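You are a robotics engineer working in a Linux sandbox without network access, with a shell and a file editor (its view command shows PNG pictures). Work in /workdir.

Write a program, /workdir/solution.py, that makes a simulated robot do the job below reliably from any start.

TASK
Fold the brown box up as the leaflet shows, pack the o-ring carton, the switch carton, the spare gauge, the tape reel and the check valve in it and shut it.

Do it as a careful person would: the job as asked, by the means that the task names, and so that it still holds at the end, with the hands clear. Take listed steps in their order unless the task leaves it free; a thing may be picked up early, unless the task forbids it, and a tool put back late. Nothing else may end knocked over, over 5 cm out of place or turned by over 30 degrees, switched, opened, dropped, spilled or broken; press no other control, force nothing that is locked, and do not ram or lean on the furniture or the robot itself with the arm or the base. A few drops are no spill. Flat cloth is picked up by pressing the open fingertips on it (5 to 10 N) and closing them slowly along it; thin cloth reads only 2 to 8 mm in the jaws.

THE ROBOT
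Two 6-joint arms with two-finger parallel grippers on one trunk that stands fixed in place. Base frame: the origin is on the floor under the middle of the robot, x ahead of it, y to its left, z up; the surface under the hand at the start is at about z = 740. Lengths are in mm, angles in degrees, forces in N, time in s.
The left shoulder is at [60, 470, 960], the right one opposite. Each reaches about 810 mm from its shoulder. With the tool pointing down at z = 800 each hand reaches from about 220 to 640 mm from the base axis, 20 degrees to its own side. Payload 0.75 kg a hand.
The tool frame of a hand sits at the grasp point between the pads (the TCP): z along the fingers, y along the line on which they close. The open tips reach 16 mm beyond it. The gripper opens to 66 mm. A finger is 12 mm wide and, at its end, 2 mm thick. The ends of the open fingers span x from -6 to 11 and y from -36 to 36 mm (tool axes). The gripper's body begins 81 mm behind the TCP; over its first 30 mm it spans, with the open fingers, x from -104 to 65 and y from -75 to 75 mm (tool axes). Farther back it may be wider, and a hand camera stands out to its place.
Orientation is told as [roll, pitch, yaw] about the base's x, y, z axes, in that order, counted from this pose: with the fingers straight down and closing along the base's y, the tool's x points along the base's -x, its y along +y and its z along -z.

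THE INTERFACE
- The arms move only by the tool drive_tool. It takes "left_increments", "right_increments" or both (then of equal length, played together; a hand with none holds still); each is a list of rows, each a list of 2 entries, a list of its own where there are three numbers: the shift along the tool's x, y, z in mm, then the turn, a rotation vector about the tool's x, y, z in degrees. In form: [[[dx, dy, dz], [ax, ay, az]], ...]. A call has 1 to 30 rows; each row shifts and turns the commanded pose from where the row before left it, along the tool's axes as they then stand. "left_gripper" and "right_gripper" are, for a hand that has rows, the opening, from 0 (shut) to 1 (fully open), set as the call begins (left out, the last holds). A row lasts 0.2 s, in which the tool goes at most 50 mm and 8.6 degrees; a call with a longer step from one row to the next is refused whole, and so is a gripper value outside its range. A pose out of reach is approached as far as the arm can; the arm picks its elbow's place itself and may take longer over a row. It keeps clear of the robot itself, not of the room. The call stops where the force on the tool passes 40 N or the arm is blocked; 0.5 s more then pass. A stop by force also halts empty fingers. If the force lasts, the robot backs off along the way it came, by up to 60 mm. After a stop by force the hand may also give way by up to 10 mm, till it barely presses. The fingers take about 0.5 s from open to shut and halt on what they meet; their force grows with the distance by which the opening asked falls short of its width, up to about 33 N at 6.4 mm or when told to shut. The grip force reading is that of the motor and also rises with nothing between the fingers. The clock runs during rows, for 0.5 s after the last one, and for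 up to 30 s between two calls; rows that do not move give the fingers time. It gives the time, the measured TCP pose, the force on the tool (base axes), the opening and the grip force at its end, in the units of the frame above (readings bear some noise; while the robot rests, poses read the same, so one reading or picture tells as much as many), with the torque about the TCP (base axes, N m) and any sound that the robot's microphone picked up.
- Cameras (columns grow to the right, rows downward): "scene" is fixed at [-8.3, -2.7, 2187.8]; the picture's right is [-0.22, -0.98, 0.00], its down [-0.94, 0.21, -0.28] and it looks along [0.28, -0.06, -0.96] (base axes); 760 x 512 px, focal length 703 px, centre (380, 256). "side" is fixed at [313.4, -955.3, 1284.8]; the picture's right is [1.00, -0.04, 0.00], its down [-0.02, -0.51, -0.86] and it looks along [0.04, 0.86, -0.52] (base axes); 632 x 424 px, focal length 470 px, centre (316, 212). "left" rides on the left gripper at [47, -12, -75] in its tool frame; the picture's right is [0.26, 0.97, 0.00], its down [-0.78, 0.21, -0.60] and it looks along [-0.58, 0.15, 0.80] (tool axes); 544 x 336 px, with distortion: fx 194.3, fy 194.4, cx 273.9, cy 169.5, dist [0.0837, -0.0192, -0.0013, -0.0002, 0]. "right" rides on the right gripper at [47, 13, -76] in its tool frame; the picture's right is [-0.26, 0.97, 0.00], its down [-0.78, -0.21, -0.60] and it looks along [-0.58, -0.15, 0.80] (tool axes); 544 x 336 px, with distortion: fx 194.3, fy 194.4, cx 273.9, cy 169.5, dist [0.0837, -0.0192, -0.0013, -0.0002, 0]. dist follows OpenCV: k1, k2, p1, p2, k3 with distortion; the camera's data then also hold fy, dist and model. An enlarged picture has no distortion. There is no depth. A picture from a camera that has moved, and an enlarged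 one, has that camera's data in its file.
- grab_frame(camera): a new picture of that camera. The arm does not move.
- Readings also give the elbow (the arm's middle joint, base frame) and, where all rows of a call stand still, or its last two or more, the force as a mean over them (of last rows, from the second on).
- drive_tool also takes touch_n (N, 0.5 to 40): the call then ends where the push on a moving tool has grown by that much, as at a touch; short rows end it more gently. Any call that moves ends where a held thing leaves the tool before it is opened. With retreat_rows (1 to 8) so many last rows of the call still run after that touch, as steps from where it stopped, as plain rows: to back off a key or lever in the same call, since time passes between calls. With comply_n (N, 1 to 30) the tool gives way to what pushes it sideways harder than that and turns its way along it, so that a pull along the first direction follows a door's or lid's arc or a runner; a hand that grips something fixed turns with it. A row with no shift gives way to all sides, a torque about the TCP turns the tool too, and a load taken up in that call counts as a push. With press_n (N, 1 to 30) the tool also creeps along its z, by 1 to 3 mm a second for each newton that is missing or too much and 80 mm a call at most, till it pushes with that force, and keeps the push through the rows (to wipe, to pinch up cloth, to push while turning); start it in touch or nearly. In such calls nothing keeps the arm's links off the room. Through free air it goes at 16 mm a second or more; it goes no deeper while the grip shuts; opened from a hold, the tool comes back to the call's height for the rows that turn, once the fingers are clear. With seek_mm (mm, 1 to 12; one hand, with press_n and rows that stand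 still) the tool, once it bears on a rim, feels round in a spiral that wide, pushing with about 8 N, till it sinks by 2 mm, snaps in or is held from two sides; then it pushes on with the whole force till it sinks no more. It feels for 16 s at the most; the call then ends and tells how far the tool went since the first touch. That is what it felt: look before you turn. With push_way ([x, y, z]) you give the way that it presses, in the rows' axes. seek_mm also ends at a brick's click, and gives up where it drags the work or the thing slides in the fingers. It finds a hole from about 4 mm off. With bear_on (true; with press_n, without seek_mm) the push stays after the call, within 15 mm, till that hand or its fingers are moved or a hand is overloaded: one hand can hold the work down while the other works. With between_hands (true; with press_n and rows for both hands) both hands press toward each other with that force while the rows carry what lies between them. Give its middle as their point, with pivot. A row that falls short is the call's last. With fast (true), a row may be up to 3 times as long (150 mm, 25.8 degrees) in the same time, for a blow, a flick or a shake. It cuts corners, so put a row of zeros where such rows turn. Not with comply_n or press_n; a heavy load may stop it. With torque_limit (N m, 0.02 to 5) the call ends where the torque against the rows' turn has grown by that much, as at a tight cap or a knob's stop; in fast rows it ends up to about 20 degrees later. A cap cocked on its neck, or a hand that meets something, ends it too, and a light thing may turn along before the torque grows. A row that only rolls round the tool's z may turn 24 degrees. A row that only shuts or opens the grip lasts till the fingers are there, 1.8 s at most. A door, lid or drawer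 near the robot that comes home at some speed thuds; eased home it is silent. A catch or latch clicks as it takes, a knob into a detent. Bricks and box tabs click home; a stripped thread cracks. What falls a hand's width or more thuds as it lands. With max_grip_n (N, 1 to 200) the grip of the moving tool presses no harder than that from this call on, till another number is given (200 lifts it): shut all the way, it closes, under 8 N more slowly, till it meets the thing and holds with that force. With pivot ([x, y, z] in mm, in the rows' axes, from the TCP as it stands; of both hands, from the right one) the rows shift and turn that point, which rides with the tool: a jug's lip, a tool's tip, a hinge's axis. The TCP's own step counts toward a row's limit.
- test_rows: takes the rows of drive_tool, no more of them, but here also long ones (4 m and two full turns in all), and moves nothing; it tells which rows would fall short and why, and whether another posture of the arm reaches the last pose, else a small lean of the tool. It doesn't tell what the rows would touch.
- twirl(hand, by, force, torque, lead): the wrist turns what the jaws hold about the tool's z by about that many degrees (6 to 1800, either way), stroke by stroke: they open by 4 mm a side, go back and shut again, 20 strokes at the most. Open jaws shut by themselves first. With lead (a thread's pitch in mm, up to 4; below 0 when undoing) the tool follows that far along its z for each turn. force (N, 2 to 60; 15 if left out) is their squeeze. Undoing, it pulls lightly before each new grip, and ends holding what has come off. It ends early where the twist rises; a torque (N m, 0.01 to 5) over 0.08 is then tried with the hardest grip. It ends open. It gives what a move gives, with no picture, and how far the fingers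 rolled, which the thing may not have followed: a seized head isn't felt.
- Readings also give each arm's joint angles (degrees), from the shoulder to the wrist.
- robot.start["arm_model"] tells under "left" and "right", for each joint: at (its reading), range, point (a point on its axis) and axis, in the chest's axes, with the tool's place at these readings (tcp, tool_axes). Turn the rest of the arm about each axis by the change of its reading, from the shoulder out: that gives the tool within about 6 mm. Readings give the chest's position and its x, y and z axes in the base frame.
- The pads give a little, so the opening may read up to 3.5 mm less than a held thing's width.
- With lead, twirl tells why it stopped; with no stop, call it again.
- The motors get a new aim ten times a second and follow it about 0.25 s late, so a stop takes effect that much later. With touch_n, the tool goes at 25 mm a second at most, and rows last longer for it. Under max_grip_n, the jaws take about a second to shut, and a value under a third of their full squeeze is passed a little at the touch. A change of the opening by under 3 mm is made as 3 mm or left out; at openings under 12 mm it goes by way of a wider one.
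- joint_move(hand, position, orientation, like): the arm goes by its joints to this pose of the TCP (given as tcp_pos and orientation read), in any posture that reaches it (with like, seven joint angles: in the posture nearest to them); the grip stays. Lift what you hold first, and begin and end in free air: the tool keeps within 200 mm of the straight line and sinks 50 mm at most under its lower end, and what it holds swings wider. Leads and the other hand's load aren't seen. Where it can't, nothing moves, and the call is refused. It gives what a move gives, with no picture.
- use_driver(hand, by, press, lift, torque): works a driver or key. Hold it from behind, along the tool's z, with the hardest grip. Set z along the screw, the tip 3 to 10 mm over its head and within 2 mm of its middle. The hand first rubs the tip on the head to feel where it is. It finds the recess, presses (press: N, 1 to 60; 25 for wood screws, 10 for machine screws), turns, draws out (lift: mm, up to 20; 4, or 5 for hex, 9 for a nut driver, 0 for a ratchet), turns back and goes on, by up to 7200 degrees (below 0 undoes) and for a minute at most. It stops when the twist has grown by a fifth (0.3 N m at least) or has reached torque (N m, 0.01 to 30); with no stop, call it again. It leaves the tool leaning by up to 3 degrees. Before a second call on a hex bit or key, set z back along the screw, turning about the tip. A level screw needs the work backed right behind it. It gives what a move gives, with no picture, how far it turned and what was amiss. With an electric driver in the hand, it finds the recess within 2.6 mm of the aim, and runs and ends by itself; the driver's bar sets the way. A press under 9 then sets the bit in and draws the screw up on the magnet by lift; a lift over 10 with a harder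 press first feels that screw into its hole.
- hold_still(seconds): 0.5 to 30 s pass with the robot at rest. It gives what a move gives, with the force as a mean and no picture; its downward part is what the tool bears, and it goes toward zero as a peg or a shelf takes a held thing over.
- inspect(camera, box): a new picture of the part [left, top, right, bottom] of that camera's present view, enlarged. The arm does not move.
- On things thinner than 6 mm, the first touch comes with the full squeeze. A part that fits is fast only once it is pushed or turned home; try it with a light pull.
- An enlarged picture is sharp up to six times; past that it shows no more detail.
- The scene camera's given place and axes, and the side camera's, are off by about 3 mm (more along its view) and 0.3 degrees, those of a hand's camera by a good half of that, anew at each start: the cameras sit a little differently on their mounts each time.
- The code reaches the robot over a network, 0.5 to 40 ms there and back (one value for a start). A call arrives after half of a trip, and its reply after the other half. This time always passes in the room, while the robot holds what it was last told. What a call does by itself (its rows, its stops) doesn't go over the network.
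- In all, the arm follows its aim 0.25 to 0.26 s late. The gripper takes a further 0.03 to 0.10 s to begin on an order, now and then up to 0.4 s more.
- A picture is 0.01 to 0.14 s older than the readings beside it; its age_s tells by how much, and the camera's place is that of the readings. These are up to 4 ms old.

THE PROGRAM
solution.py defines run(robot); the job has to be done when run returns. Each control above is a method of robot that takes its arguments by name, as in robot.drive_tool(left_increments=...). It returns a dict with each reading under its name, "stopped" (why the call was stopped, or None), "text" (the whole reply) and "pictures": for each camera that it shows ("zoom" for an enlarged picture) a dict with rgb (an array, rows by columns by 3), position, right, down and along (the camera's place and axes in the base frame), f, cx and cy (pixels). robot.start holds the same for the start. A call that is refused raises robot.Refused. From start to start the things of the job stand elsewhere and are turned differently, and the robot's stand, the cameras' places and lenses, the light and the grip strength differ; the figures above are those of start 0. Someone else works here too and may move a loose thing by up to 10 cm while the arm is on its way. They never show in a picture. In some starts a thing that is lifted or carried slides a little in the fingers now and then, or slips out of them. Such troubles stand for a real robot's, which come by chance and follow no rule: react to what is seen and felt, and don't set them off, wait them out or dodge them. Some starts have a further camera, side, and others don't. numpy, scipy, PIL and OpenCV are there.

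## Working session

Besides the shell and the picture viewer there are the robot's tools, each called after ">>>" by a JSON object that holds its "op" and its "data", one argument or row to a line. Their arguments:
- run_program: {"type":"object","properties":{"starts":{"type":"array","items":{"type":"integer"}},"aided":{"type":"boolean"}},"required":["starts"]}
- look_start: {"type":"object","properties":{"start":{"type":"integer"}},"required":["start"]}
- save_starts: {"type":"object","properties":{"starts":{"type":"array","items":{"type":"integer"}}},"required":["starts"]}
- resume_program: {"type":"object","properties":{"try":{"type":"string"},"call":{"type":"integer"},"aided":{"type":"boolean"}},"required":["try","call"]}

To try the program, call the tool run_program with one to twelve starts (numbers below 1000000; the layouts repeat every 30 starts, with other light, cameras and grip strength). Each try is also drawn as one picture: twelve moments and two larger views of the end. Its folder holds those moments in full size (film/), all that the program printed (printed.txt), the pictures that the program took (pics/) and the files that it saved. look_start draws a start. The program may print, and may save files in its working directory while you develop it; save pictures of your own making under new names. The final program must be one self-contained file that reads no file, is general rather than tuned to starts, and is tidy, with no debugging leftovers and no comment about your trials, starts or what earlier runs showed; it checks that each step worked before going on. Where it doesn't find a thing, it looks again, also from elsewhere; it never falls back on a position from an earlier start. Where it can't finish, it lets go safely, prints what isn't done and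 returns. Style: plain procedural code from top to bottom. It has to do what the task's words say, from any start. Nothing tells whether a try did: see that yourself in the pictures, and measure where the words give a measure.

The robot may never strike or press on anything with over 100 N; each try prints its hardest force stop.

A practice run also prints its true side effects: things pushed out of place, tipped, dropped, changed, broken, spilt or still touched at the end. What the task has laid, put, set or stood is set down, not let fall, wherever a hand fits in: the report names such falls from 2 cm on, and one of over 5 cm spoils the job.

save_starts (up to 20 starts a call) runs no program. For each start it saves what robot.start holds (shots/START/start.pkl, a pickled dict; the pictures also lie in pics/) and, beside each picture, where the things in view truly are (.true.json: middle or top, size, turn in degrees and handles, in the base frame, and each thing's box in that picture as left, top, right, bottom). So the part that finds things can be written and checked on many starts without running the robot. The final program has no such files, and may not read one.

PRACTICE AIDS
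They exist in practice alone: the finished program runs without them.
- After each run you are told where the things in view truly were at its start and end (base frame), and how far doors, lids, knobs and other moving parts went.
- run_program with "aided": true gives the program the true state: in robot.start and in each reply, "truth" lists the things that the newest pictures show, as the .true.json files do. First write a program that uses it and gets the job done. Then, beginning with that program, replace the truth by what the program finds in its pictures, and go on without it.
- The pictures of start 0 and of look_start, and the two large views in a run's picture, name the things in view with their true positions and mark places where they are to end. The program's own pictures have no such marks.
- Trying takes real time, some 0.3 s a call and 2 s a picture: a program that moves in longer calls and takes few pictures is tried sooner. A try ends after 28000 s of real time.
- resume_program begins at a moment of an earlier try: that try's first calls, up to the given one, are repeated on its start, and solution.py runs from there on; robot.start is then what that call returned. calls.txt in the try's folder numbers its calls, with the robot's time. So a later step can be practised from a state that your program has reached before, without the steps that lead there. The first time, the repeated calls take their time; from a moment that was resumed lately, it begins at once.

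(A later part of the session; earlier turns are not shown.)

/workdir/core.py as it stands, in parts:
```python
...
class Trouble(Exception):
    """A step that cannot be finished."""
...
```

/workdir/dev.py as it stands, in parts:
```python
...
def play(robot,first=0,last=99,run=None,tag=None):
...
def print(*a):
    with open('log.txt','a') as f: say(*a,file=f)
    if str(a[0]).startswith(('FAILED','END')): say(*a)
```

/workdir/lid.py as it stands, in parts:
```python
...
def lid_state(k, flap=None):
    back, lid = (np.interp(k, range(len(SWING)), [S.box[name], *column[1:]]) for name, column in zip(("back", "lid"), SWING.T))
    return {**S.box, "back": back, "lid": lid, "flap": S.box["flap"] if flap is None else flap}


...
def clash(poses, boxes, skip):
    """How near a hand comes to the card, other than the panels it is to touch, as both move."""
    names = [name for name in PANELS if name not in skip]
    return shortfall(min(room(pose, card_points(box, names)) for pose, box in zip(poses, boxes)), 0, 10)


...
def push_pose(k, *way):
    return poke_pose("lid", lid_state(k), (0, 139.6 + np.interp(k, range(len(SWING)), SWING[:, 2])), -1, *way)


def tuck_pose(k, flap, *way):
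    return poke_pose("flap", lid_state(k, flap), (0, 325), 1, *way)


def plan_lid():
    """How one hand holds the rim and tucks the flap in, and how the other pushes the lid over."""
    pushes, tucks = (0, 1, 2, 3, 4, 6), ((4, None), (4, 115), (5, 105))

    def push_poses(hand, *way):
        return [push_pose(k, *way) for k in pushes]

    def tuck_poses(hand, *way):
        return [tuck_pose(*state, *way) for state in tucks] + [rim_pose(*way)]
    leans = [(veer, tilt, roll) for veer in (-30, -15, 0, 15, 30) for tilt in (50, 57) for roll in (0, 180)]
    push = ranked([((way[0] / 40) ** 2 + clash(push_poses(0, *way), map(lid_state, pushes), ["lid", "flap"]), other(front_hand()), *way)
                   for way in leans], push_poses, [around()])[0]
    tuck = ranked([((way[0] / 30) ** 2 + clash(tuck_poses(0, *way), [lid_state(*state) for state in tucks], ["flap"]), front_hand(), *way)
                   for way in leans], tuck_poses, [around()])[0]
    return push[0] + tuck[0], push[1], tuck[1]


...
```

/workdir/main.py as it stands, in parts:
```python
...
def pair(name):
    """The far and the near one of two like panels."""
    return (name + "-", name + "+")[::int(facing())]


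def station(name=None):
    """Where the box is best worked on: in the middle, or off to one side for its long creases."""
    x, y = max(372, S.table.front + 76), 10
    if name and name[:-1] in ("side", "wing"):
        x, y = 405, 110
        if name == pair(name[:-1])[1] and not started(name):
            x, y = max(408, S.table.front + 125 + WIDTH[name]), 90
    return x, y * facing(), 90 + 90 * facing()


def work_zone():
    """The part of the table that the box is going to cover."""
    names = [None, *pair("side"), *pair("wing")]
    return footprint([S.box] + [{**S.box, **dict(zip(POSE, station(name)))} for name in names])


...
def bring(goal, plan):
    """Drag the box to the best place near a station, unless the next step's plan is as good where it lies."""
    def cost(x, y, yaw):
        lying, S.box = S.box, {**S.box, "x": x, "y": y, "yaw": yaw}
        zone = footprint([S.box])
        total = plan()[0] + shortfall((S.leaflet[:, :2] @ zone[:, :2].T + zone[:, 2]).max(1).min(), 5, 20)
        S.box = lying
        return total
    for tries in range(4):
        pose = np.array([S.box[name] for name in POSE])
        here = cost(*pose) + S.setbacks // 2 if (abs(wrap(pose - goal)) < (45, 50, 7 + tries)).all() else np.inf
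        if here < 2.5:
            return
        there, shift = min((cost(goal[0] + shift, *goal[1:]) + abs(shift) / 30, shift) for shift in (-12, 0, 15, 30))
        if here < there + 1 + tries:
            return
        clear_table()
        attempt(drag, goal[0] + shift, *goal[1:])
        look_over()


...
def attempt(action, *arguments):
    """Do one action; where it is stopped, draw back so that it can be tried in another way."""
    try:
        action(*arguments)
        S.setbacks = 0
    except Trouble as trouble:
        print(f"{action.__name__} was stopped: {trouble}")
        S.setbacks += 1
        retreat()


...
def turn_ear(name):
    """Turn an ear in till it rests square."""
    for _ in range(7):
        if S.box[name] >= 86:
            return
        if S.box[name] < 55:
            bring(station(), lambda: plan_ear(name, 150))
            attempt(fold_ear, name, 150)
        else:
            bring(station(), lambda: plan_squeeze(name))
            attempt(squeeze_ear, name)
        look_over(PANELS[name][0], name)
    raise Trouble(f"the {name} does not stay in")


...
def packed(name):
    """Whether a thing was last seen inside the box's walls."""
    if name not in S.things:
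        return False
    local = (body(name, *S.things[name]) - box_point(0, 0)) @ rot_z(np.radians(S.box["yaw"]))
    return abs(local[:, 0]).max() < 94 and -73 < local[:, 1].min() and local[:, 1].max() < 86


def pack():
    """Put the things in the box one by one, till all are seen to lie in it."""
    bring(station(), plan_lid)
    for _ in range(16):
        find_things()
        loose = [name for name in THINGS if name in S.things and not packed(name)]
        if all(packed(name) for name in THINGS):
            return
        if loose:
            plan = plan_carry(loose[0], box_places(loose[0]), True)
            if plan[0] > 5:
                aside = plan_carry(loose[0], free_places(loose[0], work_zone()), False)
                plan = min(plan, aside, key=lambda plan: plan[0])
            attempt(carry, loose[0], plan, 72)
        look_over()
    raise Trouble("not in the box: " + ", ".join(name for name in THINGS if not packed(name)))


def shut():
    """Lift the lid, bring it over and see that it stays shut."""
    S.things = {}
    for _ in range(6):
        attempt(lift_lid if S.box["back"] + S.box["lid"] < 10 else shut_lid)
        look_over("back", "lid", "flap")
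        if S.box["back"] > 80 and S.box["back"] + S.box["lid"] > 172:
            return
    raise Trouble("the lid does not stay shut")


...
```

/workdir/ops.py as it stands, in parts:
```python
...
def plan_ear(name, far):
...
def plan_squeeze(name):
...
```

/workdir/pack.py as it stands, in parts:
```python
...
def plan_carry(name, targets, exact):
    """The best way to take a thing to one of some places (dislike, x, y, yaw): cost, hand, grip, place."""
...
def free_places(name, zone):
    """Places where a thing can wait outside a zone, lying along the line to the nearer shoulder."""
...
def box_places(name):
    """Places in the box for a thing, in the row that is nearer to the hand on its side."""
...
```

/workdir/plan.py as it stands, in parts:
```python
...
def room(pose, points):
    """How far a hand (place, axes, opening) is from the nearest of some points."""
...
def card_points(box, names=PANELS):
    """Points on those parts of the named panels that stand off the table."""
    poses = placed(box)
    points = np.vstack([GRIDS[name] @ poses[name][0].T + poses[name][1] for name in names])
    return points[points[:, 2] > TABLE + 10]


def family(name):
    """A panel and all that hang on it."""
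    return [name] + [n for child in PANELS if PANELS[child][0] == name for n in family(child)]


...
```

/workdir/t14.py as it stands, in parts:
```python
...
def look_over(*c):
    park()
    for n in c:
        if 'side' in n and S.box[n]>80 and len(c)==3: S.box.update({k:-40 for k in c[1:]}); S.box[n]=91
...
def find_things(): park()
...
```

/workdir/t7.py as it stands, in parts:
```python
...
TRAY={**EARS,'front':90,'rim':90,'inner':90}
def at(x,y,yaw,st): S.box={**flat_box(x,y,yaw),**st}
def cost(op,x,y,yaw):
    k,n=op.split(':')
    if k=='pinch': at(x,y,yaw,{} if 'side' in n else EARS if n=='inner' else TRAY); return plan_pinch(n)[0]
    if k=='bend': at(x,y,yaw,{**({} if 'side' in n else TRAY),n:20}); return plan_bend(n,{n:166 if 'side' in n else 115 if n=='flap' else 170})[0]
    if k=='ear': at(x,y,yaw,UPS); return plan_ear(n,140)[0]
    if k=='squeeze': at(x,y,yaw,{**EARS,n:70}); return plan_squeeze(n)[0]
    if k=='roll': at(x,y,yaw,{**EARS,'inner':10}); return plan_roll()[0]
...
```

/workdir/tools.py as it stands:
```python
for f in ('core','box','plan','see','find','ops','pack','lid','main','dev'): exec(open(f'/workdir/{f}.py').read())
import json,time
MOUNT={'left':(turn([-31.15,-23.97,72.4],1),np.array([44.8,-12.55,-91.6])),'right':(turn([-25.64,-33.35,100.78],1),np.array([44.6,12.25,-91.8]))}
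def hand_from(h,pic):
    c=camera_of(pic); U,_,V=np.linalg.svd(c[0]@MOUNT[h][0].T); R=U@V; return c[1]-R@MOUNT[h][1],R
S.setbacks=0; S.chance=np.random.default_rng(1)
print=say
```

```bash
cd /workdir; grep -h '^lid\|^lift' runs/058*/printed.txt; cat > t15.py <<'E'
exec(open('/workdir/t7.py').read().split("if __name__")[0])
S.table=SimpleNamespace(front=250)
for op in ('ear:front ear+','ear:back ear+','ear:front ear-','ear:back ear-'):
    print(op,[[round(cost(op,x,y,180),1) for y in (-20,10,40)] for x in (360,376,391,406,420)])
for st in ({},{'back':14.7,'lid':8.4},{'back':20,'lid':10},{'back':8,'lid':5}):
  for x in (360,376,391):
    at(x,10,180,{**TRAY,'wing+':92,'wing-':92,'flap':58,**st}); r=plan_lid(); 
    way=r[1][1:]; pushes=(0,1,2,3,4,6)
    print(st,x,round(r[0],1),r[1:],'clash',[round(clash([push_pose(k,*way)],[lid_state(k)],['lid','flap']),1) for k in pushes],why('right',[push_pose(k,*way) for k in pushes]))
E
python3 t15.py
```

```text
lift 0.85 right [0, 0, 7, 1] ('left', 0, 50, 0)
lid=-1 flap=60 box [ 389.   21.  741. -179.]
lid 0.96 [0, 50, 0] [0, 50, 180]
ear:front ear+ [[np.float64(2.1), np.float64(2.6), np.float64(2.3)], [np.float64(2.6), np.float64(2.4), np.float64(2.1)], [np.float64(2.1), np.float64(1.9), np.float64(1.6)], [np.float64(1.4), np.float64(1.2), np.float64(1.0)], [np.float64(1.3), np.float64(1.1), np.float64(1.0)]]
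ear:back ear+ [[np.float64(2.6), np.float64(2.2), np.float64(2.1)], [np.float64(2.3), np.float64(2.6), np.float64(2.2)], [np.float64(1.8), np.float64(2.0), np.float64(2.2)], [np.float64(1.1), np.float64(1.4), np.float64(1.6)], [np.float64(1.1), np.float64(1.3), np.float64(1.5)]]
ear:front ear- [[np.float64(1.0), np.float64(0.6), np.float64(0.5)], [np.float64(1.4), np.float64(0.8), np.float64(0.5)], [np.float64(11.5), np.float64(0.9), np.float64(0.5)], [np.float64(31.2), np.float64(1.3), np.float64(0.6)], [np.float64(37.0), np.float64(11.8), np.float64(0.9)]]
ear:back ear- [[np.float64(0.6), np.float64(0.8), np.float64(1.6)], [np.float64(0.6), np.float64(1.1), np.float64(12.8)], [np.float64(0.7), np.float64(1.6), np.float64(35.1)], [np.float64(1.0), np.float64(13.0), np.float64(37.9)], [np.float64(1.6), np.float64(35.2), np.float64(40.5)]]
{} 360 10.4 (('right', 0, 50, 180), ('left', 0, 50, 180)) clash [0.0, 0.0, 0.0, 0.0, 0.0, 0.0] span 404 lift 34 pitch 35..50 r4 73..91 r6 23..63 jump 35 plat 110 tab 14
{} 376 10.3 (('right', 0, 50, 180), ('left', 0, 50, 180)) clash [0.0, 0.0, 0.0, 0.0, 0.0, 0.0] span 416 lift 36 pitch 36..50 r4 72..87 r6 26..64 jump 33 plat 126 tab 14
{} 391 10.3 (('right', 0, 50, 0), ('left', 0, 50, 180)) clash [0.0, 0.0, 0.0, 0.0, 0.0, 0.0] span 430 lift 37 pitch 37..51 r4 70..83 r6 -150..-113 jump 32 plat 141 tab 22
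{'back': 14.7, 'lid': 8.4} 360 10.3 (('right', 0, 57, 180), ('left', 0, 50, 180)) clash [0.0, 0.0, 0.0, 0.0, 0.0, 0.0] span 395 lift 37 pitch 41..57 r4 83..103 r6 21..49 jump 26 plat 110 tab 14
{'back': 14.7, 'lid': 8.4} 376 10.3 (('right', 0, 57, 180), ('left', 0, 50, 180)) clash [0.0, 0.0, 0.0, 0.0, 0.0, 0.0] span 408 lift 38 pitch 42..57 r4 81..100 r6 23..51 jump 25 plat 126 tab 14
{'back': 14.7, 'lid': 8.4} 391 10.3 (('right', 0, 57, 180), ('left', 0, 50, 180)) clash [0.0, 0.0, 0.0, 0.0, 0.0, 0.0] span 419 lift 39 pitch 42..58 r4 80..97 r6 26..53 jump 24 plat 141 tab 14
{'back': 20, 'lid': 10} 360 10.3 (('right', 0, 57, 180), ('left', 0, 50, 180)) clash [0.0, 0.0, 0.0, 0.0, 0.0, 0.0] span 395 lift 37 pitch 41..57 r4 83..103 r6 26..49 jump 21 plat 110 tab 37
{'back': 20, 'lid': 10} 376 10.3 (('right', 0, 50, 0), ('left', 0, 50, 180)) clash [0.0, 0.0, 0.0, 0.0, 0.0, 0.0] span 418 lift 36 pitch 35..51 r4 71..86 r6 -144..-114 jump 24 plat 126 tab 64
{'back': 20, 'lid': 10} 391 10.3 (('right', 0, 50, 0), ('left', 0, 50, 180)) clash [0.0, 0.0, 0.0, 0.0, 0.0, 0.0] span 430 lift 37 pitch 37..51 r4 70..83 r6 -141..-113 jump 23 plat 141 tab 64
{'back': 8, 'lid': 5} 360 10.4 (('right', 0, 50, 180), ('left', 0, 50, 180)) clash [0.0, 0.0, 0.0, 0.0, 0.0, 0.0] span 404 lift 34 pitch 35..50 r4 73..91 r6 23..63 jump 35 plat 110 tab 14
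{'back': 8, 'lid': 5} 376 10.3 (('right', 0, 50, 180), ('left', 0, 50, 180)) clash [0.0, 0.0, 0.0, 0.0, 0.0, 0.0] span 416 lift 36 pitch 36..51 r4 72..87 r6 26..64 jump 33 plat 126 tab 14
{'back': 8, 'lid': 5} 391 10.3 (('right', 0, 50, 0), ('left', 0, 50, 180)) clash [0.0, 0.0, 0.0, 0.0, 0.0, 0.0] span 430 lift 37 pitch 37..51 r4 70..83 r6 -150..-113 jump 32 plat 141 tab 22
```

```bash
cd /workdir; cat > t15.py <<'E'
exec(open('/workdir/t7.py').read().split("if __name__")[0])
S.table=SimpleNamespace(front=250)
for flap in (50,54,58,62,66,75):
    at(376,10,180,{**TRAY,'wing+':92,'wing-':92,'flap':flap}); r=plan_lid(); way=r[2][1:]
    print(flap,round(r[0],1),way,[{n:round(room(tuck_pose(*st,*way),card_points(lid_state(*st),[n])),1) for n in ('lid','front','rim','wing+')} for st in ((4, None), (4, 115), (5, 105))])
E
python3 t15.py | sed 's/np.float64//g'
```

```text
50 10.3 (0, 50, 180) [{'lid': (11.6), 'front': (59.4), 'rim': (56.5), 'wing+': (94.3)}, {'lid': (12.6), 'front': (43.9), 'rim': (41.0), 'wing+': (76.5)}, {'lid': (10.7), 'front': (0.3), 'rim': (-0.3), 'wing+': (74.0)}]
54 10.3 (0, 50, 180) [{'lid': (12.0), 'front': (58.1), 'rim': (55.2), 'wing+': (94.2)}, {'lid': (12.6), 'front': (43.9), 'rim': (41.0), 'wing+': (76.5)}, {'lid': (10.7), 'front': (0.3), 'rim': (-0.3), 'wing+': (74.0)}]
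58 10.3 (0, 50, 180) [{'lid': (12.5), 'front': (56.8), 'rim': (53.9), 'wing+': (93.7)}, {'lid': (12.6), 'front': (43.9), 'rim': (41.0), 'wing+': (76.5)}, {'lid': (10.7), 'front': (0.3), 'rim': (-0.3), 'wing+': (74.0)}]
62 10.3 (0, 50, 180) [{'lid': (13.0), 'front': (55.4), 'rim': (52.5), 'wing+': (93.1)}, {'lid': (12.6), 'front': (43.9), 'rim': (41.0), 'wing+': (76.5)}, {'lid': (10.7), 'front': (0.3), 'rim': (-0.3), 'wing+': (74.0)}]
66 10.3 (0, 50, 180) [{'lid': (13.7), 'front': (53.8), 'rim': (50.9), 'wing+': (92.6)}, {'lid': (12.6), 'front': (43.9), 'rim': (41.0), 'wing+': (76.5)}, {'lid': (10.7), 'front': (0.3), 'rim': (-0.3), 'wing+': (74.0)}]
75 10.3 (0, 50, 180) [{'lid': (15.8), 'front': (49.5), 'rim': (46.6), 'wing+': (91.3)}, {'lid': (12.6), 'front': (43.9), 'rim': (41.0), 'wing+': (76.5)}, {'lid': (10.7), 'front': (0.3), 'rim': (-0.3), 'wing+': (74.0)}]
```

```bash
cd /workdir; python3 - <<'E'
s=open('lid.py').read()
s=s.replace('''[lid_state(*state) for state in tucks], ["flap"])''','''[lid_state(*state) for state in tucks], ["flap", *family("front")])''')
open('lid.py','w').write(s)
s=open('main.py').read()
s=s.replace('''    if name and name[:-1] in ("side", "wing"):''','''    if name and "ear" in name and name == pair(name[:-1])[1]:
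        x = max(x, 408)
    if name and name[:-1] in ("side", "wing"):''')
s=s.replace("bring(station(), lambda: plan_ear(name, 150))","bring(station(name), lambda: plan_ear(name, 150))").replace("bring(station(), lambda: plan_squeeze(name))","bring(station(name), lambda: plan_squeeze(name))")
s=s.replace("if here < 2.5:","if here < 2:")
s=s.replace('''        action(*arguments)
        S.setbacks = 0
''','''        result = action(*arguments)
        S.setbacks = 0
        return result
''')
a=s.index('def pack():'); b=s.index('def shut():')
s=s[:a]+'''def pack():
    """Put the things in the box one by one, till all are seen to lie in it."""
    bring(station(), plan_lid)
    laid = set()
    for _ in range(18):
        find_things()
        loose = [name for name in THINGS if name not in laid or not packed(name)]
        if not loose:
            return
        for name in [name for name in loose if name in S.things][:1]:
            plan = plan_carry(name, box_places(name), True)
            if plan[0] > 5 and packed(name):
                laid.add(name)
                continue
            if plan[0] > 5:
                plan = min(plan, plan_carry(name, free_places(name, work_zone()), False), key=lambda plan: plan[0])
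            laid = laid | {name} if attempt(carry, name, plan, 72) else laid - {name}
        look_over()
    raise Trouble("not in the box: " + ", ".join(name for name in THINGS if not packed(name)))


'''+s[b:]
open('main.py','w').write(s)
E
cat > solution.py <<'E'
for f in ('core','box','plan','see','find','ops','pack','lid','main','dev'): exec(open(f'/workdir/{f}.py').read())
def run(robot):
    play(robot)
E
python3 t14.py 5 2>&1 | tail -42
```

```text
===== 5
    carry spare gauge 0.19 right (0, 0, 0, 0)
    carry o-ring carton 0.5 left (180, 0, 0, 0)
    drag [427.9 -90.   -0. ] {'right': ('right', 0, -110, 0, 15, 0), 'left': ('left', 0, 
    pinch side- 0.06 right [0, 0, -1]
    drag [ 405. -110.   -0.] {'right': ('right', 0, -110, 20, 15, 0), 'left': ('left', 0,
    pinch side+ 1.15 right [70, -4, -1]
    bend side+ 0.99 right [35, 7, 1]
    bend side- 1.12 left [35, 21, 1]
## raising the sides 291 cpu 11
    drag [372. -10.  -0.] {'right': ('right', 0, -110, -20, 15, 0), 'left': ('left', 0
    ear front ear+ 0.71 ('right', 40, 12, 1) ('left', -55, 55, -20, 15, -90)
    squeeze front ear+ 0.3 right [-8, -1]
    ear back ear+ 0.98 ('left', -40, 12, -1) ('right', -55, -55, 20, 15, 90)
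    squeeze back ear+ 0.54 left [16, 1]
    drag [408. -10.  -0.] {'right': ('right', 0, -110, 0, 15, -90), 'left': ('left', 0
    ear front ear- 1.77 ('right', 0, 12, 1) ('left', 0, 55, -40, 45, 0)
    squeeze front ear- 0.84 right [-8, 1]
    ear back ear- 1.91 ('left', 0, 12, -1) ('right', 0, -55, 40, 45, 0)
    squeeze back ear- 0.89 left [0, 1]
## turning the ears in 722 cpu 51
    pinch inner 0.39 right [0, 4, 1]
    roll 0.89 right [0, 0, -1] ('left', 0, 60, -40, 35, 0)
## locking the front wall 836 cpu 3
    drag [419.5 -90.   -0. ] {'right': ('right', 0, -30, 40, 15, -90), 'left': ('left', 0
    pinch wing- 0.01 left [-10, 0, -1]
    pinch wing+ 1.23 left [-45, 0, 1]
    bend wing+ 1.16 left [-20, -7, 1]
    bend wing- 1.7 right [-10, -35, 1]
    drag [372. -10.  -0.] {'right': ('right', 0, -30, -20, 15, -90), 'left': ('left', 
    pinch flap 0.03 left [0, 0, 1]
    bend flap 1.9 left [0, 0, -1]
## creasing the lid's wings and flap 1122 cpu 10
    carry tape reel 0.0 left (0, 0, 0, 0)
    carry o-ring carton 0.04 left (180, 0, 0, 0)
    carry spare gauge 0.04 right (0, 0, 0, 0)
    carry switch carton 0.46 right (0, 0, 0, 0)
    carry check valve 0.69 right (180, 0, 0, 0)
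## packing 1342 cpu 2
    lift 0.74 left [0, -15, 14, -1] ('right', 0, 50, 0)
    lid 0.01 [0, 57, 180] [0, 50, 0]
## shutting the lid 1451 cpu 1
```

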